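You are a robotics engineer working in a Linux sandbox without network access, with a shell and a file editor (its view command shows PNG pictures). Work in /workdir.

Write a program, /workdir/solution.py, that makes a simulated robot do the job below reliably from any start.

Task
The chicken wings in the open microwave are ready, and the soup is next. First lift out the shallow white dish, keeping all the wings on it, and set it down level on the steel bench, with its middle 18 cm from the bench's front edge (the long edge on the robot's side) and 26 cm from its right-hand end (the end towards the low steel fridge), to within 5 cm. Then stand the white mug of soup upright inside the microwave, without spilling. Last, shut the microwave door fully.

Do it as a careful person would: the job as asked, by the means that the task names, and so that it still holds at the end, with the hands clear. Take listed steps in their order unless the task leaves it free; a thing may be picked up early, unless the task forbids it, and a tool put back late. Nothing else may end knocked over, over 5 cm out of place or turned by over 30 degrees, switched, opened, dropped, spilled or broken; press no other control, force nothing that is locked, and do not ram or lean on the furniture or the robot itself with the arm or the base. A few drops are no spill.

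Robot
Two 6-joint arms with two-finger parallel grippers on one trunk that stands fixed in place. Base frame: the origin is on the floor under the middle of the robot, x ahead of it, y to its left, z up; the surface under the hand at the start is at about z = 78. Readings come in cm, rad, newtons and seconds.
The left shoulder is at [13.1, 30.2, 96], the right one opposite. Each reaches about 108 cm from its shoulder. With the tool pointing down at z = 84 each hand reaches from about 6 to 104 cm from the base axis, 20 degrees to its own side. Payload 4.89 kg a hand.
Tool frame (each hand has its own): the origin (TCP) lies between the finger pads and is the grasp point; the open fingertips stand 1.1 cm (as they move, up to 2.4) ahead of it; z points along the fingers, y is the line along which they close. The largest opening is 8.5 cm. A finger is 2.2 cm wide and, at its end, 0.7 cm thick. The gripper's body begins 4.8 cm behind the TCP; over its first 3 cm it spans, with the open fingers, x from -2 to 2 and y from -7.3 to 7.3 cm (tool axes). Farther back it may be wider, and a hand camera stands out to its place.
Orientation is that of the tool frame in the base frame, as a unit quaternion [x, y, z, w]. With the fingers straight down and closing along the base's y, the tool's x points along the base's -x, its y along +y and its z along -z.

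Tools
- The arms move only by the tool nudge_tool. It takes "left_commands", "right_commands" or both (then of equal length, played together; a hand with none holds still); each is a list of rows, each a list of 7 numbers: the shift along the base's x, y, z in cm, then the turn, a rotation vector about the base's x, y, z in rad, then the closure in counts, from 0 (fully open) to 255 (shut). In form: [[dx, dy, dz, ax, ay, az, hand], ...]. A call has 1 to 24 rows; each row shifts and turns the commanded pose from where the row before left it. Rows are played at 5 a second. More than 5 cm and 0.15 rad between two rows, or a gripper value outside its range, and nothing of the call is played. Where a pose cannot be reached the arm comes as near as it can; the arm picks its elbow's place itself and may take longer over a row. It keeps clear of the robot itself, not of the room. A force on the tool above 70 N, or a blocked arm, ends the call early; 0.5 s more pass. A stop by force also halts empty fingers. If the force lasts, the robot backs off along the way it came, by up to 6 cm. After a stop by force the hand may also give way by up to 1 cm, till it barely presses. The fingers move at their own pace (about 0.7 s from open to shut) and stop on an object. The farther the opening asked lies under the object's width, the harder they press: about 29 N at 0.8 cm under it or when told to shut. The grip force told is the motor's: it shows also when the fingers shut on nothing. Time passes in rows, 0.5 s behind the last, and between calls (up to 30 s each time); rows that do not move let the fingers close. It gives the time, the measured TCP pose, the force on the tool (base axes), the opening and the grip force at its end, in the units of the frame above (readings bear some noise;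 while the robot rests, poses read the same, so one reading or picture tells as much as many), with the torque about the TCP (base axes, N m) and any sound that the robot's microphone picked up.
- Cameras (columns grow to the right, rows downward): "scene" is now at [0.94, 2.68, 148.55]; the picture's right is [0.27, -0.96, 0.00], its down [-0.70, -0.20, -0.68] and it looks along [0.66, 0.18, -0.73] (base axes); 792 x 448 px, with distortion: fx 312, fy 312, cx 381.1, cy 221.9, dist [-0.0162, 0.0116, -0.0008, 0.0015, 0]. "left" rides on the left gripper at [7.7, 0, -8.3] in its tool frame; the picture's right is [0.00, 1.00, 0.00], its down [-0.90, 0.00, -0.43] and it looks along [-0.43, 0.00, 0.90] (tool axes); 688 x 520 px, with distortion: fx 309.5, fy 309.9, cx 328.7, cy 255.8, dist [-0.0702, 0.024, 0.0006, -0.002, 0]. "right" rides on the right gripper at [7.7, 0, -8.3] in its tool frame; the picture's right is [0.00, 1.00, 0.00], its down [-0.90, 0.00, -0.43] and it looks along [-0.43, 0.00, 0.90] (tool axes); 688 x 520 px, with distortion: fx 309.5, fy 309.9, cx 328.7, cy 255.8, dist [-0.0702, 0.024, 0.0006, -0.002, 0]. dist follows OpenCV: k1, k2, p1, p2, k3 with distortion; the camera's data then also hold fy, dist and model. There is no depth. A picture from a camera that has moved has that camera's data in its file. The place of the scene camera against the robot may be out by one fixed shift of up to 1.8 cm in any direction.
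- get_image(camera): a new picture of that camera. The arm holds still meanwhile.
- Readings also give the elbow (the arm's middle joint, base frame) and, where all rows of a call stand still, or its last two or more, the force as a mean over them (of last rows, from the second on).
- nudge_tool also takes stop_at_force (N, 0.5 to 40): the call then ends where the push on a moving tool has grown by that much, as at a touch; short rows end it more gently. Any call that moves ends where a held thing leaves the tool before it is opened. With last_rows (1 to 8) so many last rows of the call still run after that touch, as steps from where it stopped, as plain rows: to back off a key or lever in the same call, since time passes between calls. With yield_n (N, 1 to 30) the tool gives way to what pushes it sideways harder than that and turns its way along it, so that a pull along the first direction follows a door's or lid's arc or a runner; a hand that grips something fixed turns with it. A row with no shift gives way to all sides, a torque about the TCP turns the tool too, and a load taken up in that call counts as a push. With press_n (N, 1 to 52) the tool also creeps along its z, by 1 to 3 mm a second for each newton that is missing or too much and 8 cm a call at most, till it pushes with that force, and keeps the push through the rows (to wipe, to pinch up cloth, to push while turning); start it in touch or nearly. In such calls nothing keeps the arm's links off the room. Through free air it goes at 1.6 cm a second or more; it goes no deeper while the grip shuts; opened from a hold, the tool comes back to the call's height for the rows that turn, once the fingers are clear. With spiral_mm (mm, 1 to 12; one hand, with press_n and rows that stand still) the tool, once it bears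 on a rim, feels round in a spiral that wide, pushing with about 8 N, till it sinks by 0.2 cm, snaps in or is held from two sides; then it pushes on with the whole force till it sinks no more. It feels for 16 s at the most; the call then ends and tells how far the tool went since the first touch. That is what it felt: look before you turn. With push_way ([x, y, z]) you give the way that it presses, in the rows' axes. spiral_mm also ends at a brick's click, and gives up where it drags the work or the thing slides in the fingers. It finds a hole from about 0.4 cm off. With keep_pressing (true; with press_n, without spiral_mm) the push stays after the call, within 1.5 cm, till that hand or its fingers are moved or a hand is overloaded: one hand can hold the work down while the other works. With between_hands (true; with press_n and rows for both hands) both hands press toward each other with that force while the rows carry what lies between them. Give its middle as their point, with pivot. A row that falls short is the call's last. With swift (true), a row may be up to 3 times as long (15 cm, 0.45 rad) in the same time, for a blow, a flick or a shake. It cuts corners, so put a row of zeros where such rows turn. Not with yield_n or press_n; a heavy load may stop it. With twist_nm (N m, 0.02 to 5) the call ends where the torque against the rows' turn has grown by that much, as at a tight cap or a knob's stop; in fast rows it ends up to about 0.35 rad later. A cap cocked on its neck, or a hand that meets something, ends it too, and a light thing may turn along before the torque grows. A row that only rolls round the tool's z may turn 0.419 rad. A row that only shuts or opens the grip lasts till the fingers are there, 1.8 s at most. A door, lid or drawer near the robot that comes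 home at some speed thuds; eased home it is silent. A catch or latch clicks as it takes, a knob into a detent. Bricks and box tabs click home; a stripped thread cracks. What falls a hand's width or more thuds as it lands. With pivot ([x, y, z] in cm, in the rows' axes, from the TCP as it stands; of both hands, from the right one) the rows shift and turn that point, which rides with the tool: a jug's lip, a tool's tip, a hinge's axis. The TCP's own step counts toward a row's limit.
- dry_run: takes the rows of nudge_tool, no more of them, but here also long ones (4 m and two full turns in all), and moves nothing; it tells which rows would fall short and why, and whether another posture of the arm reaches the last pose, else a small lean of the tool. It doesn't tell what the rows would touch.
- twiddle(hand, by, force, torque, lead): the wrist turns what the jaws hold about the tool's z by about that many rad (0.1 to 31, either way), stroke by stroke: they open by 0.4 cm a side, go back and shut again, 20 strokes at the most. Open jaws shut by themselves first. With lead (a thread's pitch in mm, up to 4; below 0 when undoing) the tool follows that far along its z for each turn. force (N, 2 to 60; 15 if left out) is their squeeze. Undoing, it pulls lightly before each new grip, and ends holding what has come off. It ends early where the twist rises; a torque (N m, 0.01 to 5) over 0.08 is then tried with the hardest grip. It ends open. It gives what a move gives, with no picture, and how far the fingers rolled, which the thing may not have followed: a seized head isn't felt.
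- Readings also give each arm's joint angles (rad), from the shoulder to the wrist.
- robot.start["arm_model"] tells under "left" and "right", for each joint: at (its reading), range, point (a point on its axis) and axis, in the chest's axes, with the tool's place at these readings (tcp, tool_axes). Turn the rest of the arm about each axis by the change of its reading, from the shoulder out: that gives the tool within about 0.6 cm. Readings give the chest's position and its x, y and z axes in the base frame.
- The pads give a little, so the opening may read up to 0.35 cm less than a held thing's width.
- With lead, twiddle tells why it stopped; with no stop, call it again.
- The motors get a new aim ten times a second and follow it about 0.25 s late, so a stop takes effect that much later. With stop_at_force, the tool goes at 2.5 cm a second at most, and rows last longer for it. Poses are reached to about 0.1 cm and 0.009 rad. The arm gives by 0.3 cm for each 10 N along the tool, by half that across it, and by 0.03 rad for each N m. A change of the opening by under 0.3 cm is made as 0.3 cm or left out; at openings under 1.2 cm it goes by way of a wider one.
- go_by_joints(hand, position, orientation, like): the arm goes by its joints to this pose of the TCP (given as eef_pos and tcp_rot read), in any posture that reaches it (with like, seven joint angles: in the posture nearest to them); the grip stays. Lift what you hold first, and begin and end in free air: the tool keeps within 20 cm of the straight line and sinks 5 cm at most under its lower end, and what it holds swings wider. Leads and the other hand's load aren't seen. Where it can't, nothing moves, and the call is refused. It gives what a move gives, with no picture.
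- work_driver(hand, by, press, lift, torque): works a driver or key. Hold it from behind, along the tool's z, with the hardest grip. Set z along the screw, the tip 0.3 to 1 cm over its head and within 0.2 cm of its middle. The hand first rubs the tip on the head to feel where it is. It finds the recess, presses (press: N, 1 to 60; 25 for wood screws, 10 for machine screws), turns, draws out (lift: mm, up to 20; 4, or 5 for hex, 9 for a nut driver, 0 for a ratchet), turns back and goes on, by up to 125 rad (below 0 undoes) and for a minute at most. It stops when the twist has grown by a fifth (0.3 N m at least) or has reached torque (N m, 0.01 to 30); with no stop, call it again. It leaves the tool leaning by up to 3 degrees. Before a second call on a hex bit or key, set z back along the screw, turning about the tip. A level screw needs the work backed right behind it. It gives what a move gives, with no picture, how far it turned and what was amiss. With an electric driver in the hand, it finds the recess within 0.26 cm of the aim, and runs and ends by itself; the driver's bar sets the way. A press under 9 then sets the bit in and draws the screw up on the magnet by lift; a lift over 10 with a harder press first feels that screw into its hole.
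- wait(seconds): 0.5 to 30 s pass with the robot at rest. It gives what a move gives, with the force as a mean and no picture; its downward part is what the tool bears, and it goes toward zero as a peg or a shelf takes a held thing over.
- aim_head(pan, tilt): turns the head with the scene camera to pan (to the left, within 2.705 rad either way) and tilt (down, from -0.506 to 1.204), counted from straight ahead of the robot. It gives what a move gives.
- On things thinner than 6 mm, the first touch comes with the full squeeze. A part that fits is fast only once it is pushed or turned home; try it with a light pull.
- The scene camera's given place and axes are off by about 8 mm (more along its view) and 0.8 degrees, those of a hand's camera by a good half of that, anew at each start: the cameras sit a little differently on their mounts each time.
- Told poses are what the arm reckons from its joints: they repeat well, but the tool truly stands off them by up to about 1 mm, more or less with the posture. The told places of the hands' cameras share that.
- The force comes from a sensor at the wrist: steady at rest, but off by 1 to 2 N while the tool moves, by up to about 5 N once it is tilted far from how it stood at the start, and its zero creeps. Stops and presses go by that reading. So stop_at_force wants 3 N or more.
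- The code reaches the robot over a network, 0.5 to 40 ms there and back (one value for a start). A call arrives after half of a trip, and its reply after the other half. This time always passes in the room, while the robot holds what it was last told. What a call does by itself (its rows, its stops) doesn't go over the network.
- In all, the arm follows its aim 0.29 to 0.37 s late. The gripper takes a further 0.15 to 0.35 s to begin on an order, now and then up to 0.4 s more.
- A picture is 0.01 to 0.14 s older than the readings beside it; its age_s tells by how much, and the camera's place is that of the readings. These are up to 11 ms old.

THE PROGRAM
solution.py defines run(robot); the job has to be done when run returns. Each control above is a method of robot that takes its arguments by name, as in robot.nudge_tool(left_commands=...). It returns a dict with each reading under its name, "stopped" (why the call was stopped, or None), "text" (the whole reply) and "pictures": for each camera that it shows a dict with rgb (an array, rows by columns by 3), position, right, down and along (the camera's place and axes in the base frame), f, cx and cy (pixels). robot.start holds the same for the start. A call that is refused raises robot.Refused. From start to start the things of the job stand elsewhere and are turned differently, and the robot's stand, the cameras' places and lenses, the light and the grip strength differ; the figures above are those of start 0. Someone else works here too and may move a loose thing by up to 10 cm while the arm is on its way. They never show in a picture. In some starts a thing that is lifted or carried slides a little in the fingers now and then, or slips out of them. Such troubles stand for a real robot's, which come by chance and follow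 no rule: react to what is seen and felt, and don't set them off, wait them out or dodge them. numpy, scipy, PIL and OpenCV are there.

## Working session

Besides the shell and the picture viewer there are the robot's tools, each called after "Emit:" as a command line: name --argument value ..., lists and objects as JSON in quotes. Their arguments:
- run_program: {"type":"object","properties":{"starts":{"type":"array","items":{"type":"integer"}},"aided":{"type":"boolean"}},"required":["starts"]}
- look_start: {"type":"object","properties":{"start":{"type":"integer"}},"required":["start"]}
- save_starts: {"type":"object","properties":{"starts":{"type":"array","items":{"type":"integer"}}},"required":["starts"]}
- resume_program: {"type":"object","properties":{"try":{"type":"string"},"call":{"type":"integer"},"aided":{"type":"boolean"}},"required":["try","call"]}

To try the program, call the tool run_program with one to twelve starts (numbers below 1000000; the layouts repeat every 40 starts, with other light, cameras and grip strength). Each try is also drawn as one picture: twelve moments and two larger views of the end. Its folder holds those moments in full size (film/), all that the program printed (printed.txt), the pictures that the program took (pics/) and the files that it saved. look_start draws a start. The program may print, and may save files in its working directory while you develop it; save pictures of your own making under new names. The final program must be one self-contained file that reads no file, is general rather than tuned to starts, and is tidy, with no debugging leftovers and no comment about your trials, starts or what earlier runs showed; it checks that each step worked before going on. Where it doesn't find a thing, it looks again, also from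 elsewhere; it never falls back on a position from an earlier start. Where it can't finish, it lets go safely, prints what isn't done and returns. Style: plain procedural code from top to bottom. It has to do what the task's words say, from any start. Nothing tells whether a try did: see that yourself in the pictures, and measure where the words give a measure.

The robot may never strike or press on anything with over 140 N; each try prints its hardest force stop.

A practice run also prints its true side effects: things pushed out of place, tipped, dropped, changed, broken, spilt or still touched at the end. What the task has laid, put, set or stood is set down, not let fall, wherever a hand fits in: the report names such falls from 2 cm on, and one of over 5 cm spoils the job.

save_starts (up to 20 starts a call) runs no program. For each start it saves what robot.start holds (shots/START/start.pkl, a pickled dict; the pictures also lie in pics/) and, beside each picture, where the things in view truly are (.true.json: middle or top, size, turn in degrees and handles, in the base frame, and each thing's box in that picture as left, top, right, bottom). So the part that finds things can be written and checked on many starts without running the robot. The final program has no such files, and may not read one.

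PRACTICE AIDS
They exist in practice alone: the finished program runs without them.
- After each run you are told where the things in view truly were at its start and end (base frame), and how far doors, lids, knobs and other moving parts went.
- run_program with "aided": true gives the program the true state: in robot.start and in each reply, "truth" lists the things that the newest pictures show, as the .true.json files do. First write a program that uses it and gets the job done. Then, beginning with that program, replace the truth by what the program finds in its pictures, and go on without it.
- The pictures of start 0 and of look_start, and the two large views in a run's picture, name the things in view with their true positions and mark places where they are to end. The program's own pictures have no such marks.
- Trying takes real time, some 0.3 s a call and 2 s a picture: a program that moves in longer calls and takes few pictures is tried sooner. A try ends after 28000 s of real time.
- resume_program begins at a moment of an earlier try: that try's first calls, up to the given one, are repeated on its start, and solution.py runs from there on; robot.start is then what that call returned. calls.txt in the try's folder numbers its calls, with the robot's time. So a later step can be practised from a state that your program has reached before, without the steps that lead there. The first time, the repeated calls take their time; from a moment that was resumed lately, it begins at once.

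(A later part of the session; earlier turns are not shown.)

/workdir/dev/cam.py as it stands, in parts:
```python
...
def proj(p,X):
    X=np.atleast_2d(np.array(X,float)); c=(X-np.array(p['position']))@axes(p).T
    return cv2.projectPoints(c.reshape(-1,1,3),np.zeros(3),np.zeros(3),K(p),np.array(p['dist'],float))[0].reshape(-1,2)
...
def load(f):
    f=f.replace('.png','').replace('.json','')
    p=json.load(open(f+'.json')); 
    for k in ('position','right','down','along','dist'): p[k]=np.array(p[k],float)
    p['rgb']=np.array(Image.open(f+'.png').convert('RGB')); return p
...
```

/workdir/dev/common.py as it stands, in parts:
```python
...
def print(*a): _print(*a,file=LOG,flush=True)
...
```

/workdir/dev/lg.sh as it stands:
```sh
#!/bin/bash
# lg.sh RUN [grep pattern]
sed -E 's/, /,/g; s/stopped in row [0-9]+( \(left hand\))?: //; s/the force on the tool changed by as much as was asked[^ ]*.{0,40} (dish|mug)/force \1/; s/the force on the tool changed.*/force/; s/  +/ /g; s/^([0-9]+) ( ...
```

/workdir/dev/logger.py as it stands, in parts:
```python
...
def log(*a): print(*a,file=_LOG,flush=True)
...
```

Emit:
run_program --starts '[6,9,12,13,14,18,19,21,31,32]' --aided true

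```text
start 6: the program ran to its end; ended at 199 s after 85 calls; force stops 0; side effects: none; picture: runs/013_start6/film.png
truly, at the start (base frame, cm): wing dish middle [111.3, 31.4, 96.7], turned -90.0 degrees; prep bench top [59.5, 43.0, 78.0], turned -90.0 degrees; mug middle [30.4, 34.0, 82.7], turned -125.0 degrees; microwave door middle [75.4, 52.3, 108.2], turned to 85.0 degrees (shut 0.0, open 105.0); microfibre cloth middle [59.5, 39.5, 78.3], its own corners [[51.4, 46.6, 78.1], [51.4, 46.0, 78.3], [51.8, 46.1, 78.4], [52.1, 46.4, 78.6]], 27% lying open
truly, at the end (base frame, cm): wing dish middle [41.9, 5.2, 79.4], turned -94.0 degrees; prep bench top [59.5, 43.0, 78.0], turned -90.0 degrees; mug middle [110.4, 32.2, 100.1], turned 17.0 degrees; microwave door middle [96.9, 32.3, 108.2], turned to 0.0 degrees (shut 0.0, open 105.0); defrost key middle [96.0, 7.8, 114.8], slid to -0.0 (shut 0.0, open 0.2); half power key middle [96.0, 7.8, 112.8], slid to -0.0 (shut 0.0, open 0.2); number one key middle [96.0, 5.5, 114.1], slid to -0.0 (shut 0.0, open 0.2); medium power key middle [96.0, 7.8, 110.7], slid to -0.0 (shut 0.0, open 0.2); full power key middle [96.0, 7.8, 108.7], slid to -0.0 (shut 0.0, open 0.2); number two key middle [96.0, 3.3, 114.1], slid to -0.0 (shut 0.0, open 0.2); number three key middle [96.0, 5.5, 110.6], slid to -0.0 (shut 0.0, open 0.2); number four key middle [96.0, 3.3, 110.6], slid to -0.0 (shut 0.0, open 0.2); time key middle [96.0, 7.8, 105.9], slid to -0.0 (shut 0.0, open 0.2); number five key middle [96.0, 5.5, 107.1], slid to -0.0 (shut 0.0, open 0.2); number six key middle [96.0, 3.3, 107.1], slid to -0.0 (shut 0.0, open 0.2); stop key middle [96.0, 7.8, 103.1], slid to -0.0 (shut 0.0, open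 0.2)
truly, parts that move: microwave door turns from 0 (shut) to 105 (open) degrees: 85 at the start, -0 to 85 on the way, 0 at the end; half power key slides from 0 (shut) to 2 (open) mm: -0 at the start, -0 to -0 on the way, -0 at the end; defrost key slides from 0 (shut) to 2 (open) mm: -0 at the start, -0 to -0 on the way, -0 at the end; medium power key slides from 0 (shut) to 2 (open) mm: -0 at the start, -0 to -0 on the way, -0 at the end; full power key slides from 0 (shut) to 2 (open) mm: -0 at the start, -0 to -0 on the way, -0 at the end; time key slides from 0 (shut) to 2 (open) mm: -0 at the start, -0 to -0 on the way, -0 at the end; number one key slides from 0 (shut) to 2 (open) mm: -0 at the start, -0 to -0 on the way, -0 at the end; number three key slides from 0 (shut) to 2 (open) mm: -0 at the start, -0 to -0 on the way, -0 at the end
Done: the dish is on the bench, the mug is in the microwave, the door is shut.

start 9: the program ran to its end; ended at 195 s after 83 calls; force stops 0; side effects: none; picture: runs/013_start9/film.png
truly, at the start (base frame, cm): wing dish middle [111.2, 31.4, 96.7], turned -90.0 degrees; prep bench top [59.5, 43.0, 78.0], turned -90.0 degrees; mug middle [40.5, 30.9, 82.7], turned 64.0 degrees; microwave door middle [75.4, 52.3, 108.2], turned to 85.0 degrees (shut 0.0, open 105.0)
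truly, at the end (base frame, cm): wing dish middle [40.5, 5.1, 79.4], turned -92.0 degrees; prep bench top [59.5, 43.0, 78.0], turned -90.0 degrees; mug middle [110.3, 32.1, 100.1], turned 17.0 degrees; microwave door middle [96.9, 32.4, 108.2], turned to 0.0 degrees (shut 0.0, open 105.0); defrost key middle [96.0, 7.8, 114.8], slid to -0.0 (shut 0.0, open 0.2); half power key middle [96.0, 7.8, 112.8], slid to -0.0 (shut 0.0, open 0.2); number one key middle [96.0, 5.5, 114.1], slid to -0.0 (shut 0.0, open 0.2); medium power key middle [96.0, 7.8, 110.7], slid to -0.0 (shut 0.0, open 0.2); full power key middle [96.0, 7.8, 108.7], slid to -0.0 (shut 0.0, open 0.2); number two key middle [96.0, 3.3, 114.1], slid to -0.0 (shut 0.0, open 0.2); number three key middle [96.0, 5.5, 110.6], slid to -0.0 (shut 0.0, open 0.2); number four key middle [96.0, 3.3, 110.6], slid to -0.0 (shut 0.0, open 0.2); time key middle [96.0, 7.8, 105.9], slid to -0.0 (shut 0.0, open 0.2); number five key middle [96.0, 5.5, 107.1], slid to -0.0 (shut 0.0, open 0.2); number six key middle [96.0, 3.3, 107.1], slid to -0.0 (shut 0.0, open 0.2); stop key middle [96.0, 7.8, 103.1], slid to -0.0 (shut 0.0, open 0.2)
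truly, parts that move: microwave door turns from 0 (shut) to 105 (open) degrees: 85 at the start, -0 to 85 on the way, 0 at the end; half power key slides from 0 (shut) to 2 (open) mm: -0 at the start, -0 to -0 on the way, -0 at the end; defrost key slides from 0 (shut) to 2 (open) mm: -0 at the start, -0 to -0 on the way, -0 at the end; medium power key slides from 0 (shut) to 2 (open) mm: -0 at the start, -0 to -0 on the way, -0 at the end; full power key slides from 0 (shut) to 2 (open) mm: -0 at the start, -0 to -0 on the way, -0 at the end; time key slides from 0 (shut) to 2 (open) mm: -0 at the start, -0 to -0 on the way, -0 at the end; number one key slides from 0 (shut) to 2 (open) mm: -0 at the start, -0 to -0 on the way, -0 at the end; number three key slides from 0 (shut) to 2 (open) mm: -0 at the start, -0 to -0 on the way, -0 at the end
Done: the dish is on the bench, the mug is in the microwave, the door is shut.

start 12: the program ran to its end; ended at 194 s after 82 calls; force stops 0; side effects: none; picture: runs/013_start12/film.png
truly, at the start (base frame, cm): wing dish middle [111.3, 31.4, 96.7], turned -90.0 degrees; prep bench top [59.5, 43.0, 78.0], turned -90.0 degrees; mug middle [57.3, 24.8, 82.7], turned -79.0 degrees; microwave door middle [75.4, 52.3, 108.2], turned to 85.0 degrees (shut 0.0, open 105.0)
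truly, at the end (base frame, cm): wing dish middle [41.5, 5.0, 79.4], turned -95.0 degrees; prep bench top [59.5, 43.0, 78.0], turned -90.0 degrees; mug middle [110.2, 32.2, 100.1], turned 16.0 degrees; microwave door middle [96.9, 32.3, 108.2], turned to 0.0 degrees (shut 0.0, open 105.0); defrost key middle [96.0, 7.8, 114.8], slid to -0.0 (shut 0.0, open 0.2); half power key middle [96.0, 7.8, 112.8], slid to -0.0 (shut 0.0, open 0.2); number one key middle [96.0, 5.5, 114.1], slid to -0.0 (shut 0.0, open 0.2); medium power key middle [96.0, 7.8, 110.7], slid to -0.0 (shut 0.0, open 0.2); full power key middle [96.0, 7.8, 108.7], slid to -0.0 (shut 0.0, open 0.2); number two key middle [96.0, 3.3, 114.1], slid to -0.0 (shut 0.0, open 0.2); number three key middle [96.0, 5.5, 110.6], slid to -0.0 (shut 0.0, open 0.2); number four key middle [96.0, 3.3, 110.6], slid to -0.0 (shut 0.0, open 0.2); time key middle [96.0, 7.8, 105.9], slid to -0.0 (shut 0.0, open 0.2); number five key middle [96.0, 5.5, 107.1], slid to -0.0 (shut 0.0, open 0.2); number six key middle [96.0, 3.3, 107.1], slid to -0.0 (shut 0.0, open 0.2); stop key middle [96.0, 7.8, 103.1], slid to -0.0 (shut 0.0, open 0.2)
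truly, parts that move: microwave door turns from 0 (shut) to 105 (open) degrees: 85 at the start, -0 to 85 on the way, 0 at the end; half power key slides from 0 (shut) to 2 (open) mm: -0 at the start, -0 to -0 on the way, -0 at the end; defrost key slides from 0 (shut) to 2 (open) mm: -0 at the start, -0 to -0 on the way, -0 at the end; medium power key slides from 0 (shut) to 2 (open) mm: -0 at the start, -0 to -0 on the way, -0 at the end; full power key slides from 0 (shut) to 2 (open) mm: -0 at the start, -0 to -0 on the way, -0 at the end; time key slides from 0 (shut) to 2 (open) mm: -0 at the start, -0 to -0 on the way, -0 at the end; number one key slides from 0 (shut) to 2 (open) mm: -0 at the start, -0 to -0 on the way, -0 at the end; number three key slides from 0 (shut) to 2 (open) mm: -0 at the start, -0 to -0 on the way, -0 at the end
Done: the dish is on the bench, the mug is in the microwave, the door is shut.

start 13: the program ran to its end; ended at 196 s after 83 calls; force stops 0; side effects: none; picture: runs/013_start13/film.png
truly, at the start (base frame, cm): wing dish middle [111.3, 41.4, 96.7], turned -90.0 degrees; prep bench top [59.5, 53.0, 78.0], turned -90.0 degrees; mug middle [42.9, 33.2, 82.7], turned 0.0 degrees; microwave door middle [75.4, 62.3, 108.2], turned to 85.0 degrees (shut 0.0, open 105.0)
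truly, at the end (base frame, cm): wing dish middle [41.3, 15.1, 79.4], turned -86.0 degrees; prep bench top [59.5, 53.0, 78.0], turned -90.0 degrees; mug middle [110.3, 42.3, 100.1], turned 17.0 degrees; microwave door middle [96.9, 42.3, 108.2], turned to 0.0 degrees (shut 0.0, open 105.0); defrost key middle [96.0, 17.8, 114.8], slid to -0.0 (shut 0.0, open 0.2); half power key middle [96.0, 17.8, 112.8], slid to -0.0 (shut 0.0, open 0.2); number one key middle [96.0, 15.5, 114.1], slid to -0.0 (shut 0.0, open 0.2); medium power key middle [96.0, 17.8, 110.7], slid to -0.0 (shut 0.0, open 0.2); full power key middle [96.0, 17.8, 108.7], slid to -0.0 (shut 0.0, open 0.2); number two key middle [96.0, 13.3, 114.1], slid to -0.0 (shut 0.0, open 0.2); number three key middle [96.0, 15.5, 110.6], slid to -0.0 (shut 0.0, open 0.2); number four key middle [96.0, 13.3, 110.6], slid to -0.0 (shut 0.0, open 0.2); time key middle [96.0, 17.8, 105.9], slid to -0.0 (shut 0.0, open 0.2); number five key middle [96.0, 15.5, 107.1], slid to -0.0 (shut 0.0, open 0.2); number six key middle [96.0, 13.3, 107.1], slid to -0.0 (shut 0.0, open 0.2); stop key middle [96.0, 17.8, 103.1], slid to -0.0 (shut 0.0, open 0.2)
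truly, parts that move: microwave door turns from 0 (shut) to 105 (open) degrees: 85 at the start, -0 to 85 on the way, 0 at the end; half power key slides from 0 (shut) to 2 (open) mm: -0 at the start, -0 to -0 on the way, -0 at the end; defrost key slides from 0 (shut) to 2 (open) mm: -0 at the start, -0 to -0 on the way, -0 at the end; medium power key slides from 0 (shut) to 2 (open) mm: -0 at the start, -0 to -0 on the way, -0 at the end; full power key slides from 0 (shut) to 2 (open) mm: -0 at the start, -0 to -0 on the way, -0 at the end; time key slides from 0 (shut) to 2 (open) mm: -0 at the start, -0 to -0 on the way, -0 at the end; number one key slides from 0 (shut) to 2 (open) mm: -0 at the start, -0 to -0 on the way, -0 at the end; number three key slides from 0 (shut) to 2 (open) mm: -0 at the start, -0 to -0 on the way, -0 at the end
Done: the dish is on the bench, the mug is in the microwave, the door is shut.

start 14: the program ran to its end; ended at 213 s after 95 calls; force stops 0; side effects: none; picture: runs/013_start14/film.png
truly, at the start (base frame, cm): wing dish middle [111.3, 31.4, 96.7], turned -90.0 degrees; prep bench top [59.5, 43.0, 78.0], turned -90.0 degrees; mug middle [37.9, 37.4, 82.7], turned 66.0 degrees; microwave door middle [75.4, 52.3, 108.2], turned to 85.0 degrees (shut 0.0, open 105.0)
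truly, at the end (base frame, cm): wing dish middle [41.0, 5.2, 79.4], turned -94.0 degrees; prep bench top [59.5, 43.0, 78.0], turned -90.0 degrees; mug middle [110.2, 32.3, 100.1], turned 17.0 degrees; microwave door middle [96.9, 32.3, 108.2], turned to 0.0 degrees (shut 0.0, open 105.0); defrost key middle [96.0, 7.8, 114.8], slid to -0.0 (shut 0.0, open 0.2); half power key middle [96.0, 7.8, 112.8], slid to -0.0 (shut 0.0, open 0.2); number one key middle [96.0, 5.5, 114.1], slid to -0.0 (shut 0.0, open 0.2); medium power key middle [96.0, 7.8, 110.7], slid to -0.0 (shut 0.0, open 0.2); full power key middle [96.0, 7.8, 108.7], slid to -0.0 (shut 0.0, open 0.2); number two key middle [96.0, 3.3, 114.1], slid to -0.0 (shut 0.0, open 0.2); number three key middle [96.0, 5.5, 110.6], slid to -0.0 (shut 0.0, open 0.2); number four key middle [96.0, 3.3, 110.6], slid to -0.0 (shut 0.0, open 0.2); time key middle [96.0, 7.8, 105.9], slid to -0.0 (shut 0.0, open 0.2); number five key middle [96.0, 5.5, 107.1], slid to -0.0 (shut 0.0, open 0.2); number six key middle [96.0, 3.3, 107.1], slid to -0.0 (shut 0.0, open 0.2); stop key middle [96.0, 7.8, 103.1], slid to -0.0 (shut 0.0, open 0.2)
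truly, parts that move: microwave door turns from 0 (shut) to 105 (open) degrees: 85 at the start, -0 to 85 on the way, 0 at the end; half power key slides from 0 (shut) to 2 (open) mm: -0 at the start, -0 to -0 on the way, -0 at the end; defrost key slides from 0 (shut) to 2 (open) mm: -0 at the start, -0 to -0 on the way, -0 at the end; medium power key slides from 0 (shut) to 2 (open) mm: -0 at the start, -0 to -0 on the way, -0 at the end; full power key slides from 0 (shut) to 2 (open) mm: -0 at the start, -0 to -0 on the way, -0 at the end; time key slides from 0 (shut) to 2 (open) mm: -0 at the start, -0 to -0 on the way, -0 at the end; number one key slides from 0 (shut) to 2 (open) mm: -0 at the start, -0 to -0 on the way, -0 at the end; number three key slides from 0 (shut) to 2 (open) mm: -0 at the start, -0 to -0 on the way, -0 at the end
Done: the dish is on the bench, the mug is in the microwave, the door is shut.

start 18: the program ran to its end; ended at 198 s after 83 calls; force stops 0; side effects: none; picture: runs/013_start18/film.png
truly, at the start (base frame, cm): wing dish middle [111.3, 36.4, 96.7], turned -90.0 degrees; prep bench top [59.5, 48.0, 78.0], turned -90.0 degrees; mug middle [40.6, 28.2, 82.7], turned -93.0 degrees; microwave door middle [75.4, 57.3, 108.2], turned to 85.0 degrees (shut 0.0, open 105.0)
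truly, at the end (base frame, cm): wing dish middle [41.3, 10.1, 79.4], turned -89.0 degrees; prep bench top [59.5, 48.0, 78.0], turned -90.0 degrees; mug middle [110.2, 37.2, 100.1], turned 17.0 degrees; microwave door middle [96.9, 37.3, 108.2], turned to 0.0 degrees (shut 0.0, open 105.0); defrost key middle [96.0, 12.8, 114.8], slid to -0.0 (shut 0.0, open 0.2); half power key middle [96.0, 12.8, 112.8], slid to -0.0 (shut 0.0, open 0.2); number one key middle [96.0, 10.5, 114.1], slid to -0.0 (shut 0.0, open 0.2); medium power key middle [96.0, 12.8, 110.7], slid to -0.0 (shut 0.0, open 0.2); full power key middle [96.0, 12.8, 108.7], slid to -0.0 (shut 0.0, open 0.2); number two key middle [96.0, 8.3, 114.1], slid to -0.0 (shut 0.0, open 0.2); number three key middle [96.0, 10.5, 110.6], slid to -0.0 (shut 0.0, open 0.2); number four key middle [96.0, 8.3, 110.6], slid to -0.0 (shut 0.0, open 0.2); time key middle [96.0, 12.8, 105.9], slid to -0.0 (shut 0.0, open 0.2); number five key middle [96.0, 10.5, 107.1], slid to -0.0 (shut 0.0, open 0.2); number six key middle [96.0, 8.3, 107.1], slid to -0.0 (shut 0.0, open 0.2); stop key middle [96.0, 12.8, 103.1], slid to -0.0 (shut 0.0, open 0.2)
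truly, parts that move: microwave door turns from 0 (shut) to 105 (open) degrees: 85 at the start, -0 to 85 on the way, 0 at the end; half power key slides from 0 (shut) to 2 (open) mm: -0 at the start, -0 to -0 on the way, -0 at the end; defrost key slides from 0 (shut) to 2 (open) mm: -0 at the start, -0 to -0 on the way, -0 at the end; medium power key slides from 0 (shut) to 2 (open) mm: -0 at the start, -0 to -0 on the way, -0 at the end; full power key slides from 0 (shut) to 2 (open) mm: -0 at the start, -0 to -0 on the way, -0 at the end; time key slides from 0 (shut) to 2 (open) mm: -0 at the start, -0 to -0 on the way, -0 at the end; number one key slides from 0 (shut) to 2 (open) mm: -0 at the start, -0 to -0 on the way, -0 at the end; number three key slides from 0 (shut) to 2 (open) mm: -0 at the start, -0 to -0 on the way, -0 at the end
Done: the dish is on the bench, the mug is in the microwave, the door is shut.

start 19: the program ran to its end; ended at 201 s after 85 calls; force stops 0; side effects: none; picture: runs/013_start19/film.png
truly, at the start (base frame, cm): wing dish middle [111.3, 41.4, 96.7], turned -90.0 degrees; prep bench top [59.5, 53.0, 78.0], turned -90.0 degrees; mug middle [31.2, 50.3, 82.7], turned -178.0 degrees; microwave door middle [75.4, 62.3, 108.2], turned to 85.0 degrees (shut 0.0, open 105.0)
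truly, at the end (base frame, cm): wing dish middle [41.1, 14.9, 79.4], turned -87.0 degrees; prep bench top [59.5, 53.0, 78.0], turned -90.0 degrees; mug middle [110.3, 42.1, 100.1], turned 17.0 degrees; microwave door middle [96.9, 42.3, 108.2], turned to 0.0 degrees (shut 0.0, open 105.0); defrost key middle [96.0, 17.8, 114.8], slid to -0.0 (shut 0.0, open 0.2); half power key middle [96.0, 17.8, 112.8], slid to -0.0 (shut 0.0, open 0.2); number one key middle [96.0, 15.5, 114.1], slid to -0.0 (shut 0.0, open 0.2); medium power key middle [96.0, 17.8, 110.7], slid to -0.0 (shut 0.0, open 0.2); full power key middle [96.0, 17.8, 108.7], slid to -0.0 (shut 0.0, open 0.2); number two key middle [96.0, 13.3, 114.1], slid to -0.0 (shut 0.0, open 0.2); number three key middle [96.0, 15.5, 110.6], slid to -0.0 (shut 0.0, open 0.2); number four key middle [96.0, 13.3, 110.6], slid to -0.0 (shut 0.0, open 0.2); time key middle [96.0, 17.8, 105.9], slid to -0.0 (shut 0.0, open 0.2); number five key middle [96.0, 15.5, 107.1], slid to -0.0 (shut 0.0, open 0.2); number six key middle [96.0, 13.3, 107.1], slid to -0.0 (shut 0.0, open 0.2); stop key middle [96.0, 17.8, 103.1], slid to -0.0 (shut 0.0, open 0.2)
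truly, parts that move: microwave door turns from 0 (shut) to 105 (open) degrees: 85 at the start, -0 to 85 on the way, 0 at the end; half power key slides from 0 (shut) to 2 (open) mm: -0 at the start, -0 to -0 on the way, -0 at the end; defrost key slides from 0 (shut) to 2 (open) mm: -0 at the start, -0 to -0 on the way, -0 at the end; medium power key slides from 0 (shut) to 2 (open) mm: -0 at the start, -0 to -0 on the way, -0 at the end; full power key slides from 0 (shut) to 2 (open) mm: -0 at the start, -0 to -0 on the way, -0 at the end; time key slides from 0 (shut) to 2 (open) mm: -0 at the start, -0 to -0 on the way, -0 at the end; number one key slides from 0 (shut) to 2 (open) mm: -0 at the start, -0 to -0 on the way, -0 at the end; number three key slides from 0 (shut) to 2 (open) mm: -0 at the start, -0 to -0 on the way, -0 at the end
Done: the dish is on the bench, the mug is in the microwave, the door is shut.

start 21: the program ran to its end; ended at 194 s after 84 calls; force stops 0; side effects: none; picture: runs/013_start21/film.png
truly, at the start (base frame, cm): wing dish middle [111.3, 31.4, 96.7], turned -90.0 degrees; prep bench top [59.5, 43.0, 78.0], turned -90.0 degrees; mug middle [29.5, 30.3, 82.7], turned -101.0 degrees; microwave top [118.9, 33.8, 95.3], turned -90.0 degrees; microwave door middle [75.4, 52.3, 108.2], turned to 85.0 degrees (shut 0.0, open 105.0)
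truly, at the end (base frame, cm): wing dish middle [42.1, 5.1, 79.4], turned -95.0 degrees; prep bench top [59.5, 43.0, 78.0], turned -90.0 degrees; mug middle [110.2, 32.1, 100.1], turned 17.0 degrees; microwave door middle [96.9, 32.3, 108.2], turned to 0.0 degrees (shut 0.0, open 105.0); defrost key middle [96.0, 7.8, 114.8], slid to -0.0 (shut 0.0, open 0.2); half power key middle [96.0, 7.8, 112.8], slid to -0.0 (shut 0.0, open 0.2); number one key middle [96.0, 5.5, 114.1], slid to -0.0 (shut 0.0, open 0.2); medium power key middle [96.0, 7.8, 110.7], slid to -0.0 (shut 0.0, open 0.2); full power key middle [96.0, 7.8, 108.7], slid to -0.0 (shut 0.0, open 0.2); number two key middle [96.0, 3.3, 114.1], slid to -0.0 (shut 0.0, open 0.2); number three key middle [96.0, 5.5, 110.6], slid to -0.0 (shut 0.0, open 0.2); number four key middle [96.0, 3.3, 110.6], slid to -0.0 (shut 0.0, open 0.2); time key middle [96.0, 7.8, 105.9], slid to -0.0 (shut 0.0, open 0.2); number five key middle [96.0, 5.5, 107.1], slid to -0.0 (shut 0.0, open 0.2); number six key middle [96.0, 3.3, 107.1], slid to -0.0 (shut 0.0, open 0.2); stop key middle [96.0, 7.8, 103.1], slid to -0.0 (shut 0.0, open 0.2)
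truly, parts that move: microwave door turns from 0 (shut) to 105 (open) degrees: 85 at the start, -0 to 85 on the way, 0 at the end; half power key slides from 0 (shut) to 2 (open) mm: -0 at the start, -0 to -0 on the way, -0 at the end; defrost key slides from 0 (shut) to 2 (open) mm: -0 at the start, -0 to -0 on the way, -0 at the end; medium power key slides from 0 (shut) to 2 (open) mm: -0 at the start, -0 to -0 on the way, -0 at the end; full power key slides from 0 (shut) to 2 (open) mm: -0 at the start, -0 to -0 on the way, -0 at the end; time key slides from 0 (shut) to 2 (open) mm: -0 at the start, -0 to -0 on the way, -0 at the end; number one key slides from 0 (shut) to 2 (open) mm: -0 at the start, -0 to -0 on the way, -0 at the end; number three key slides from 0 (shut) to 2 (open) mm: -0 at the start, -0 to -0 on the way, -0 at the end
Done: the dish is on the bench, the mug is in the microwave, the door is shut.

start 31: the program ran to its end; ended at 193 s after 83 calls; force stops 0; side effects: none; picture: runs/013_start31/film.png
truly, at the start (base frame, cm): wing dish middle [111.3, 41.4, 96.7], turned -90.0 degrees; prep bench top [59.5, 53.0, 78.0], turned -90.0 degrees; mug middle [31.3, 43.2, 82.7], turned -40.0 degrees; microwave door middle [75.4, 62.3, 108.2], turned to 85.0 degrees (shut 0.0, open 105.0)
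truly, at the end (base frame, cm): wing dish middle [41.1, 14.5, 79.4], turned -84.0 degrees; prep bench top [59.5, 53.0, 78.0], turned -90.0 degrees; mug middle [110.3, 42.1, 100.1], turned 16.0 degrees; microwave door middle [96.9, 42.3, 108.2], turned to 0.0 degrees (shut 0.0, open 105.0); defrost key middle [96.0, 17.8, 114.8], slid to -0.0 (shut 0.0, open 0.2); half power key middle [96.0, 17.8, 112.8], slid to -0.0 (shut 0.0, open 0.2); number one key middle [96.0, 15.5, 114.1], slid to -0.0 (shut 0.0, open 0.2); medium power key middle [96.0, 17.8, 110.7], slid to -0.0 (shut 0.0, open 0.2); full power key middle [96.0, 17.8, 108.7], slid to -0.0 (shut 0.0, open 0.2); number two key middle [96.0, 13.3, 114.1], slid to -0.0 (shut 0.0, open 0.2); number three key middle [96.0, 15.5, 110.6], slid to -0.0 (shut 0.0, open 0.2); number four key middle [96.0, 13.3, 110.6], slid to -0.0 (shut 0.0, open 0.2); time key middle [96.0, 17.8, 105.9], slid to -0.0 (shut 0.0, open 0.2); number five key middle [96.0, 15.5, 107.1], slid to -0.0 (shut 0.0, open 0.2); number six key middle [96.0, 13.3, 107.1], slid to -0.0 (shut 0.0, open 0.2); stop key middle [96.0, 17.8, 103.1], slid to -0.0 (shut 0.0, open 0.2)
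truly, parts that move: microwave door turns from 0 (shut) to 105 (open) degrees: 85 at the start, -0 to 85 on the way, 0 at the end; half power key slides from 0 (shut) to 2 (open) mm: -0 at the start, -0 to -0 on the way, -0 at the end; defrost key slides from 0 (shut) to 2 (open) mm: -0 at the start, -0 to -0 on the way, -0 at the end; medium power key slides from 0 (shut) to 2 (open) mm: -0 at the start, -0 to -0 on the way, -0 at the end; full power key slides from 0 (shut) to 2 (open) mm: -0 at the start, -0 to -0 on the way, -0 at the end; time key slides from 0 (shut) to 2 (open) mm: -0 at the start, -0 to -0 on the way, -0 at the end; number one key slides from 0 (shut) to 2 (open) mm: -0 at the start, -0 to -0 on the way, -0 at the end; number three key slides from 0 (shut) to 2 (open) mm: -0 at the start, -0 to -0 on the way, -0 at the end
Done: the dish is on the bench, the mug is in the microwave, the door is shut.

start 32: the program ran to its end; ended at 197 s after 83 calls; force stops 0; side effects: wing tipped; wing was pushed out of place; picture: runs/013_start32/film.png
truly, at the start (base frame, cm): wing dish middle [111.3, 31.4, 96.7], turned -90.0 degrees; prep bench top [59.5, 43.0, 78.0], turned -90.0 degrees; mug middle [28.8, 27.3, 82.7], turned -7.0 degrees; microwave door middle [75.4, 52.3, 108.2], turned to 85.0 degrees (shut 0.0, open 105.0)
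truly, at the end (base frame, cm): wing dish middle [40.5, 5.3, 79.4], turned -94.0 degrees; prep bench top [59.5, 43.0, 78.0], turned -90.0 degrees; mug middle [110.4, 32.2, 100.1], turned 17.0 degrees; microwave door middle [96.9, 32.3, 108.2], turned to 0.0 degrees (shut 0.0, open 105.0); defrost key middle [96.0, 7.8, 114.8], slid to -0.0 (shut 0.0, open 0.2); half power key middle [96.0, 7.8, 112.8], slid to -0.0 (shut 0.0, open 0.2); number one key middle [96.0, 5.5, 114.1], slid to -0.0 (shut 0.0, open 0.2); medium power key middle [96.0, 7.8, 110.7], slid to -0.0 (shut 0.0, open 0.2); full power key middle [96.0, 7.8, 108.7], slid to -0.0 (shut 0.0, open 0.2); number two key middle [96.0, 3.3, 114.1], slid to -0.0 (shut 0.0, open 0.2); number three key middle [96.0, 5.5, 110.6], slid to -0.0 (shut 0.0, open 0.2); number four key middle [96.0, 3.3, 110.6], slid to -0.0 (shut 0.0, open 0.2); time key middle [96.0, 7.8, 105.9], slid to -0.0 (shut 0.0, open 0.2); number five key middle [96.0, 5.5, 107.1], slid to -0.0 (shut 0.0, open 0.2); number six key middle [96.0, 3.3, 107.1], slid to -0.0 (shut 0.0, open 0.2); stop key middle [96.0, 7.8, 103.1], slid to -0.0 (shut 0.0, open 0.2)
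truly, parts that move: microwave door turns from 0 (shut) to 105 (open) degrees: 85 at the start, -0 to 85 on the way, 0 at the end; half power key slides from 0 (shut) to 2 (open) mm: -0 at the start, -0 to -0 on the way, -0 at the end; defrost key slides from 0 (shut) to 2 (open) mm: -0 at the start, -0 to -0 on the way, -0 at the end; medium power key slides from 0 (shut) to 2 (open) mm: -0 at the start, -0 to -0 on the way, -0 at the end; full power key slides from 0 (shut) to 2 (open) mm: -0 at the start, -0 to -0 on the way, -0 at the end; time key slides from 0 (shut) to 2 (open) mm: -0 at the start, -0 to -0 on the way, -0 at the end; number one key slides from 0 (shut) to 2 (open) mm: -0 at the start, -0 to -0 on the way, -0 at the end; number three key slides from 0 (shut) to 2 (open) mm: -0 at the start, -0 to -0 on the way, -0 at the end
Done: the dish is on the bench, the mug is in the microwave, the door is shut.
```

```bash
cd /workdir; cat > dev/slides.py <<'E'
import sys,re
for d in sys.argv[1:]:
    out=[];dd=[]
    for l in open(d+'/log.txt'):
        m=re.match(r'(\d+) (\S+) [\d.]+ p \[([^\]]*)\] F \[([^\]]*)\] w (\S+) gf (\S+)',l)
        if not m: continue
        p=eval(m[3]); k=re.search(r'mug\[([^\]]*)\]',l); j=re.search(r'dish\[([^\]]*)\](\S+)/(\d+)',l)
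        if k and re.search('carry_mug|put_mug_in/run',m[2]) and float(m[6])>3: out.append(round(p[2]-eval(k[1])[2],1))
        if j and re.search('clamp_dish/take|carry_dish/take|lay_dish',m[2]) and float(m[6])>5: c=eval(j[1]); dd.append(f"{((c[0]-p[0])**2+(c[1]-p[1])**2)**.5:.1f}/{j[3]}"); g=m[6]
    print(d[-7:],g,*dd,'| mug',*out)
E
python3 dev/slides.py runs/013_*; cd runs/013_start32; python3 - <<'E'
import pickle,glob,numpy as np
from PIL import Image
ims=[pickle.load(open(f,'rb'))['rgb'][::-1,::-1] for f in sorted(glob.glob('*_dish.pkl')+glob.glob('*_level.pkl')+glob.glob('*_bench.pkl'))]
Image.fromarray(np.hstack(ims)).resize((len(ims)*400,302),Image.LANCZOS).save('/tmp/m.png')
E
```

```text
start12 38.8 10.2/7 10.3/8 9.9/17 10.0/12 | mug 1.8 1.8 1.9 2.2 1.9
start13 30.3 10.1/0 10.1/0 9.9/13 9.8/12 | mug 1.7 1.7 1.8 1.8 1.8 2.0
start14 24.0 10.0/0 9.8/1 9.5/12 9.5/12 | mug 1.8 4.0 1.8 1.7 2.2 2.1 2.1 2.1
start18 24.2 10.1/0 9.3/1 9.0/12 9.0/12 | mug 1.8 1.8 1.7 2.2 2.2 2.1
start19 24.6 10.1/1 10.1/0 9.9/12 9.8/12 | mug 1.8 1.8 1.8 1.7 1.8 1.7 2.1
start21 24.6 10.1/1 10.1/1 9.9/12 9.9/12 | mug 1.9 1.8 1.9 1.8 1.8 1.9 2.2
start31 41.8 10.1/2 9.8/5 9.2/10 9.2/10 | mug 1.7 1.7 1.7 1.8 1.8 2.0
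start32 39.7 10.1/1 9.8/3 9.8/9 9.7/9 | mug 1.7 1.7 1.7 1.7 1.7 2.1
_start6 42.6 10.1/3 10.1/1 9.9/12 9.9/12 | mug 1.9 1.8 1.8 1.9 1.8 1.9 2.2
_start9 30.3 10.1/1 8.7/6 8.8/7 8.8/7 | mug 1.8 1.8 1.8 1.8 1.8 2.1
```

View /tmp/m.png

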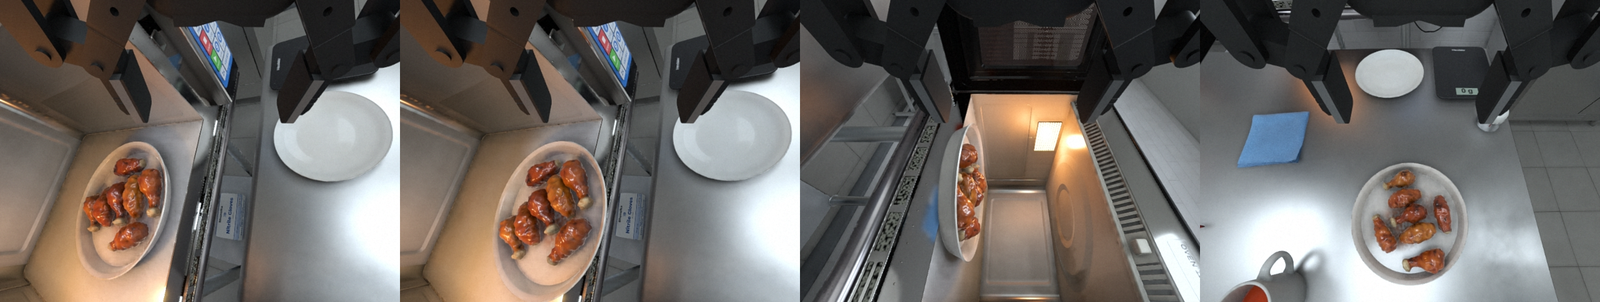

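```bash
cd /workdir; cat > /tmp/o.py <<'E'
import sys,glob; sys.path.insert(0,'/workdir/dev')
from cam import *
def ortho(p,c,z,yaw,h=12.5,n=250):
    g=np.linspace(h,-h,n); X,Y=np.meshgrid(g,g,indexing='ij'); a=np.radians(yaw+90)
    uv=proj(p,np.c_[c[0]+(X*np.cos(a)-Y*np.sin(a)).ravel(),c[1]+(X*np.sin(a)+Y*np.cos(a)).ravel(),np.full(X.size,z)]).reshape(n,n,2).astype(np.float32)
    return cv2.remap(p['rgb'],uv[...,0],uv[...,1],cv2.INTER_CUBIC)
ims=[]
for d in sys.argv[1:]:
    p=pickle.load(open(glob.glob(d+'/*_bench.pkl')[0],'rb')); t=p['truth']['wing dish']
    im=ortho(p,t['centre'],80.7,t['yaw']); cv2.putText(im,d.split('start')[1],(3,20),0,0.7,(0,0,255),2); ims.append(im)
while len(ims)%5: ims.append(ims[0]*0)
Image.fromarray(np.vstack([np.hstack(ims[k:k+5]) for k in range(0,len(ims),5)])).save('/tmp/m.png')
E
cp /tmp/o.py dev/wings.py; python3 dev/wings.py runs/013_*; for s in 12 9 32; do dev/lg.sh 013_start$s 'set_fingers:clamp|clamp_dish/take|carry_dish |lay_' | head -9| sed -E 's/mug.*//; s/F \[[^]]*\] //' | cut -c1-120; done
```

```text
26 set_fingers:clamp_dish 52.8 p [94.7,29.09,96.54] w 2.72 gf 37.9 dish[104.5,31.7,96.8]-70/1 
27 clamp_dish/take_dish_out 55.7 p [94.8,29.03,99.14] w 3.05 gf 39.0 dish[104.7,31.6,98.1]-70/7 
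28 carry_dish 61.0 p [75.07,25.65,99.07] w 3.05 gf 38.7 dish[85.0,28.2,97.9]-70/8 
29 carry_dish 64.3 p [54.35,16.08,99.06] w 3.05 gf 38.6 dish[64.6,16.5,97.9]-82/7 
30 carry_dish 67.5 p [33.61,6.5,99.05] w 3.05 gf 38.4 dish[43.7,4.6,97.9]-95/8 
31 lay_dish_down 70.4 p [33.6,6.54,89.04] w 3.05 gf 38.7 dish[43.7,4.7,87.8]-95/8 
32 lay_dish_down 72.9 p [33.65,6.5,85.0] w 2.88 gf 38.9 dish[43.4,4.7,82.0]-95/17 
33 feel:lay_dish_down 75.0 p [33.63,6.51,83.37] w 2.63 gf 38.8 dish[43.5,4.7,81.3]-95/12 
34 lay_dish_down/carry_dish 78.2 p [35.13,6.24,83.35] w 7.08 gf 1.0 dish[43.9,4.7,80.2]-94/6 
26 set_fingers:clamp_dish 52.7 p [94.69,28.87,96.59] w 2.72 gf 37.1 dish[104.4,31.7,96.7]-69/1 
27 clamp_dish/take_dish_out 55.6 p [94.66,28.97,99.08] w 2.68 gf 37.5 dish[104.4,31.8,99.3]-69/1 
28 carry_dish 60.1 p [75.03,25.45,99.12] w 2.59 gf 37.3 dish[84.4,28.2,99.6]-69/3 
29 carry_dish 63.4 p [54.27,16.02,99.12] w 2.65 gf 36.8 dish[63.7,16.4,99.4]-82/2 
30 carry_dish 67.0 p [33.63,6.49,99.09] w 2.65 gf 37.3 dish[42.9,4.8,99.4]-94/2 
31 lay_dish_down 69.9 p [33.62,6.52,89.04] w 2.45 gf 30.4 dish[42.2,4.9,90.4]-93/6 
32 lay_dish_down 72.3 p [33.65,6.49,85.0] w 2.45 gf 30.8 dish[42.3,5.0,84.4]-93/7 
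33 feel:lay_dish_down 74.4 p [33.65,6.55,83.35] w 2.45 gf 30.3 dish[42.3,5.0,82.7]-93/7 
34 lay_dish_down/carry_dish 77.7 p [35.16,6.25,83.34] w 7.04 gf 1.6 dish[42.4,5.0,80.5]-93/7 
26 set_fingers:clamp_dish 54.2 p [94.72,29.08,96.56] w 2.77 gf 39.3 dish[104.4,31.7,96.8]-70/1 
27 clamp_dish/take_dish_out 56.4 p [94.71,29.12,98.94] w 2.66 gf 39.7 dish[104.5,31.7,99.2]-70/1 
28 carry_dish 61.0 p [75.08,25.64,99.01] w 2.66 gf 39.9 dish[84.8,28.3,99.2]-69/1 
29 carry_dish 64.3 p [54.3,16.11,98.94] w 2.63 gf 39.7 dish[64.1,16.6,99.6]-82/4 
30 carry_dish 67.8 p [33.66,6.56,99.04] w 2.63 gf 40.1 dish[43.4,4.8,99.7]-95/4 
31 lay_dish_down 70.7 p [33.62,6.56,89.05] w 2.63 gf 39.9 dish[43.3,4.9,89.6]-94/3 
32 lay_dish_down 73.3 p [33.66,6.64,84.96] w 2.63 gf 39.8 dish[43.3,4.9,83.4]-94/9 
33 feel:lay_dish_down 75.4 p [33.64,6.6,83.28] w 2.63 gf 39.7 dish[43.2,4.9,81.7]-94/9 
34 lay_dish_down/carry_dish 78.7 p [35.19,6.28,83.47] w 7.03 gf 1.7 dish[43.4,4.9,80.4]-94/7 
```

View /tmp/m.png

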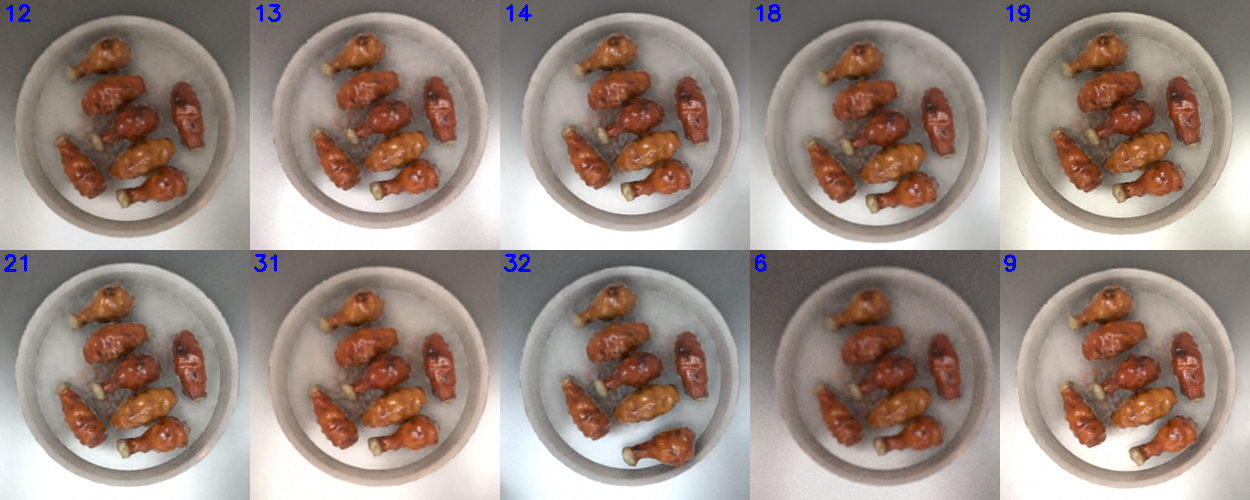

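```bash
cd /workdir; cat > dev/x1.py <<'E'
def run(robot):
    robot.get_image(camera='left')
    for w in (3.0,2.65,2.3,1.95,1.5,3.5,2.5,3.5,2.4,3.5,2.6,0,2.5):
        l=robot.nudge_tool(left_commands=[[0,0,0,0,0,0,round(255*(1-w/8.5))]]*3)
        d=[t for t in l['truth'] if t['name']=='wing dish'][0]
        print(w,l['left_finger_force'],l['left_gripper_width'],d['centre'],d['tilt'],end=' | ')
    print([(t['name'],t.get('centre'),t.get('tilt')) for t in l['truth'] if 'chick' in t['name']])
E
cp dev/x1.py solution.py
```

```text
(no output)
```

Emit:
resume_program --try "013_start32" --call 25 --aided true

```text
start 32: the program ran to its end; ended at 73 s after 14 calls; force stops 0; side effects: wing dish is still touched; picture: runs/014_start32/film.png
truly, at the start (base frame, cm): wing dish middle [111.3, 31.4, 96.7], turned -90.0 degrees; prep bench top [59.5, 43.0, 78.0], turned -90.0 degrees; mug middle [28.8, 27.3, 82.7], turned -7.0 degrees; microwave door middle [75.4, 52.3, 108.2], turned to 85.0 degrees (shut 0.0, open 105.0)
truly, at the end (base frame, cm): wing dish middle [104.4, 31.7, 96.7], turned -70.0 degrees; prep bench top [59.5, 43.0, 78.0], turned -90.0 degrees; mug middle [28.8, 27.3, 82.7], turned -7.0 degrees; microwave top [118.9, 33.8, 95.3], turned -90.0 degrees; microwave door middle [75.4, 52.3, 108.2], turned to 85.0 degrees (shut 0.0, open 105.0); chicken drumette middle [99.5, 27.0, 97.5], turned 126.0 degrees; chicken drumette middle [98.9, 35.0, 97.4], turned 53.0 degrees; air filter flap middle [98.6, 27.1, 89.6], turned to 0.0 degrees (shut 0.0, open 60.0); chicken drumette middle [104.4, 31.9, 97.6], turned 135.0 degrees; chicken wing flat middle [107.6, 26.2, 97.4], turned -146.0 degrees; chicken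 wing flat middle [107.3, 34.0, 97.5], turned -50.0 degrees; chicken drumette middle [109.9, 36.6, 97.4], turned 133.0 degrees; double portion key middle [96.0, 7.8, 97.2], slid to -0.0 (shut 0.0, open 0.2); start key middle [96.0, 7.8, 99.8], slid to -0.0 (shut 0.0, open 0.2); stop key middle [96.0, 7.8, 103.1], slid to -0.0 (shut 0.0, open 0.2); time key middle [96.0, 7.8, 105.9], slid to -0.0 (shut 0.0, open 0.2)
truly, parts that move: microwave door turns from 0 (shut) to 105 (open) degrees: 85 at the start, 85 to 85 on the way, 85 at the end; defrost key slides from 0 (shut) to 2 (open) mm: -0 at the start, -0 to -0 on the way, -0 at the end; stop key slides from 0 (shut) to 2 (open) mm: -0 at the start, -0 to -0 on the way, -0 at the end; number seven key slides from 0 (shut) to 2 (open) mm: -0 at the start, -0 to -0 on the way, -0 at the end; number six key slides from 0 (shut) to 2 (open) mm: -0 at the start, -0 to -0 on the way, -0 at the end; start key slides from 0 (shut) to 2 (open) mm: -0 at the start, -0 to -0 on the way, -0 at the end; number eight key slides from 0 (shut) to 2 (open) mm: -0 at the start, -0 to -0 on the way, -0 at the end; number nine key slides from 0 (shut) to 2 (open) mm: -0 at the start, -0 to -0 on the way, -0 at the end
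3.0 0.0 3.03 [104.5, 31.7, 96.7] 0 | 2.65 1.9 2.66 [104.5, 31.7, 96.7] 0 | 2.3 23.1 2.66 [104.5, 31.7, 96.7] 0 | 1.95 39.0 2.77 [104.4, 31.7, 96.8] 2 | 1.5 39.1 2.77 [104.4, 31.7, 96.8] 2 | 3.5 0.0 3.48 [104.5, 31.7, 96.7] 0 | 2.5 19.3 2.66 [104.4, 31.7, 96.7] 0 | 3.5 0.1 3.55 [104.4, 31.7, 96.7] 0 | 2.4 20.0 2.66 [104.4, 31.7, 96.7] 0 | 3.5 0.0 3.55 [104.4, 31.7, 96.7] 0 | 2.6 4.5 2.66 [104.4, 31.7, 96.7] 0 | 0 39.4 2.77 [104.4, 31.7, 96.8] 2 | 2.5 17.8 2.66 [104.4, 31.7, 96.7] 0 | [('chicken drumette', [99.5, 27.0, 97.5], 0), ('chicken drumette', [98.9, 35.0, 97.4], 0), ('chicken wing flat', [102.0, 29.1, 97.4], 0), ('chicken drumette', [104.4, 31.9, 97.6], 0), ('chicken wing flat', [107.6, 26.2, 97.4], 0), ('chicken wing flat', [107.3, 34.0, 97.5], 0), ('chicken drumette', [109.9, 36.6, 97.4], 0)]
```

```bash
cd /workdir; cat > dev/x1.py <<'E'
def run(robot):
    for w in (2.3,3.5,2.2,3.5,2.1,3.5,2.0,3.5,0):
        l=robot.nudge_tool(left_commands=[[0,0,0,0,0,0,round(255*(1-w/8.5))]]*3)
        if w<3: print(w,l['left_finger_force'],l['left_gripper_width'],end=' | ')
E
cp dev/x1.py solution.py; grep -n "39.7 s" runs/010_start7/calls.txt
```

```text
23:23 39.7 s nudge_tool
```

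Emit:
resume_program --try "013_start14" --call 25

```text
start 14: the program ran to its end; ended at 67 s after 9 calls; force stops 0; side effects: wing dish is still touched; picture: runs/015_start14/film.png
truly, at the start (base frame, cm): wing dish middle [111.3, 31.4, 96.7], turned -90.0 degrees; prep bench top [59.5, 43.0, 78.0], turned -90.0 degrees; mug middle [37.9, 37.4, 82.7], turned 66.0 degrees; microwave door middle [75.4, 52.3, 108.2], turned to 85.0 degrees (shut 0.0, open 105.0)
truly, at the end (base frame, cm): wing dish middle [104.5, 31.7, 96.7], turned -69.0 degrees; prep bench top [59.5, 43.0, 78.0], turned -90.0 degrees; mug middle [37.9, 37.4, 82.7], turned 66.0 degrees; microwave top [118.9, 33.8, 95.3], turned -90.0 degrees; microwave door middle [75.4, 52.3, 108.2], turned to 85.0 degrees (shut 0.0, open 105.0); chicken drumette middle [99.5, 26.9, 97.5], turned 128.0 degrees; chicken drumette middle [98.9, 34.9, 97.4], turned 54.0 degrees; chicken wing flat middle [102.0, 29.0, 97.3], turned -45.0 degrees; air filter flap middle [98.6, 27.1, 89.6], turned to 0.0 degrees (shut 0.0, open 60.0); chicken drumette middle [104.4, 31.9, 97.6], turned 136.0 degrees; chicken wing flat middle [107.8, 26.2, 97.4], turned -145.0 degrees; chicken wing flat middle [107.4, 34.0, 97.5], turned -49.0 degrees; chicken drumette middle [109.9, 36.7, 97.4], turned 134.0 degrees; double portion key middle [96.0, 7.8, 97.2], slid to -0.0 (shut 0.0, open 0.2); start key middle [96.0, 7.8, 99.8], slid to -0.0 (shut 0.0, open 0.2); stop key middle [96.0, 7.8, 103.1], slid to -0.0 (shut 0.0, open 0.2)
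truly, parts that move: microwave door turns from 0 (shut) to 105 (open) degrees: 85 at the start, 85 to 85 on the way, 85 at the end; half power key slides from 0 (shut) to 2 (open) mm: -0 at the start, -0 to -0 on the way, -0 at the end; defrost key slides from 0 (shut) to 2 (open) mm: -0 at the start, -0 to -0 on the way, -0 at the end; medium power key slides from 0 (shut) to 2 (open) mm: -0 at the start, -0 to -0 on the way, -0 at the end; full power key slides from 0 (shut) to 2 (open) mm: -0 at the start, -0 to -0 on the way, -0 at the end; time key slides from 0 (shut) to 2 (open) mm: -0 at the start, -0 to -0 on the way, -0 at the end; number one key slides from 0 (shut) to 2 (open) mm: -0 at the start, -0 to -0 on the way, -0 at the end; number three key slides from 0 (shut) to 2 (open) mm: -0 at the start, -0 to -0 on the way, -0 at the end
2.3 19.1 2.67 | 2.2 19.1 2.73 | 2.1 19.4 2.67 | 2.0 24.3 2.67 | 0 24.1 2.67 |
```

Emit:
resume_program --try "013_start32" --call 25

```text
start 32: the program ran to its end; ended at 69 s after 9 calls; force stops 0; side effects: wing dish is still touched; picture: runs/016_start32/film.png
truly, at the start (base frame, cm): wing dish middle [111.3, 31.4, 96.7], turned -90.0 degrees; prep bench top [59.5, 43.0, 78.0], turned -90.0 degrees; mug middle [28.8, 27.3, 82.7], turned -7.0 degrees; microwave door middle [75.4, 52.3, 108.2], turned to 85.0 degrees (shut 0.0, open 105.0)
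truly, at the end (base frame, cm): wing dish middle [104.4, 31.7, 96.8], turned -70.0 degrees; prep bench top [59.5, 43.0, 78.0], turned -90.0 degrees; mug middle [28.8, 27.3, 82.7], turned -7.0 degrees; microwave top [118.9, 33.8, 95.3], turned -90.0 degrees; microwave door middle [75.4, 52.3, 108.2], turned to 85.0 degrees (shut 0.0, open 105.0); chicken drumette middle [99.5, 27.0, 97.6], turned 126.0 degrees; chicken drumette middle [98.9, 35.0, 97.4], turned 53.0 degrees; chicken wing flat middle [102.0, 29.1, 97.4], turned -46.0 degrees; air filter flap middle [98.6, 27.1, 89.6], turned to 0.0 degrees (shut 0.0, open 60.0); chicken drumette middle [104.3, 31.9, 97.8], turned 135.0 degrees; chicken wing flat middle [107.6, 26.2, 97.6], turned -146.0 degrees; chicken wing flat middle [107.3, 34.0, 97.7], turned -50.0 degrees; chicken drumette middle [109.9, 36.6, 97.7], turned 133.0 degrees; double portion key middle [96.0, 7.8, 97.2], slid to -0.0 (shut 0.0, open 0.2); start key middle [96.0, 7.8, 99.8], slid to -0.0 (shut 0.0, open 0.2); stop key middle [96.0, 7.8, 103.1], slid to -0.0 (shut 0.0, open 0.2)
truly, parts that move: microwave door turns from 0 (shut) to 105 (open) degrees: 85 at the start, 85 to 85 on the way, 85 at the end; air filter flap turns from 0 (shut) to 60 (open) degrees: 0 at the start, 0 to 0 on the way, 0 at the end; double portion key slides from 0 (shut) to 2 (open) mm: -0 at the start, -0 to -0 on the way, -0 at the end; start key slides from 0 (shut) to 2 (open) mm: -0 at the start, -0 to -0 on the way, -0 at the end; stop key slides from 0 (shut) to 2 (open) mm: -0 at the start, -0 to -0 on the way, -0 at the end
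2.3 20.0 2.66 | 2.2 23.6 2.74 | 2.1 37.1 2.77 | 2.0 39.0 2.77 | 0 39.5 2.77 |
```

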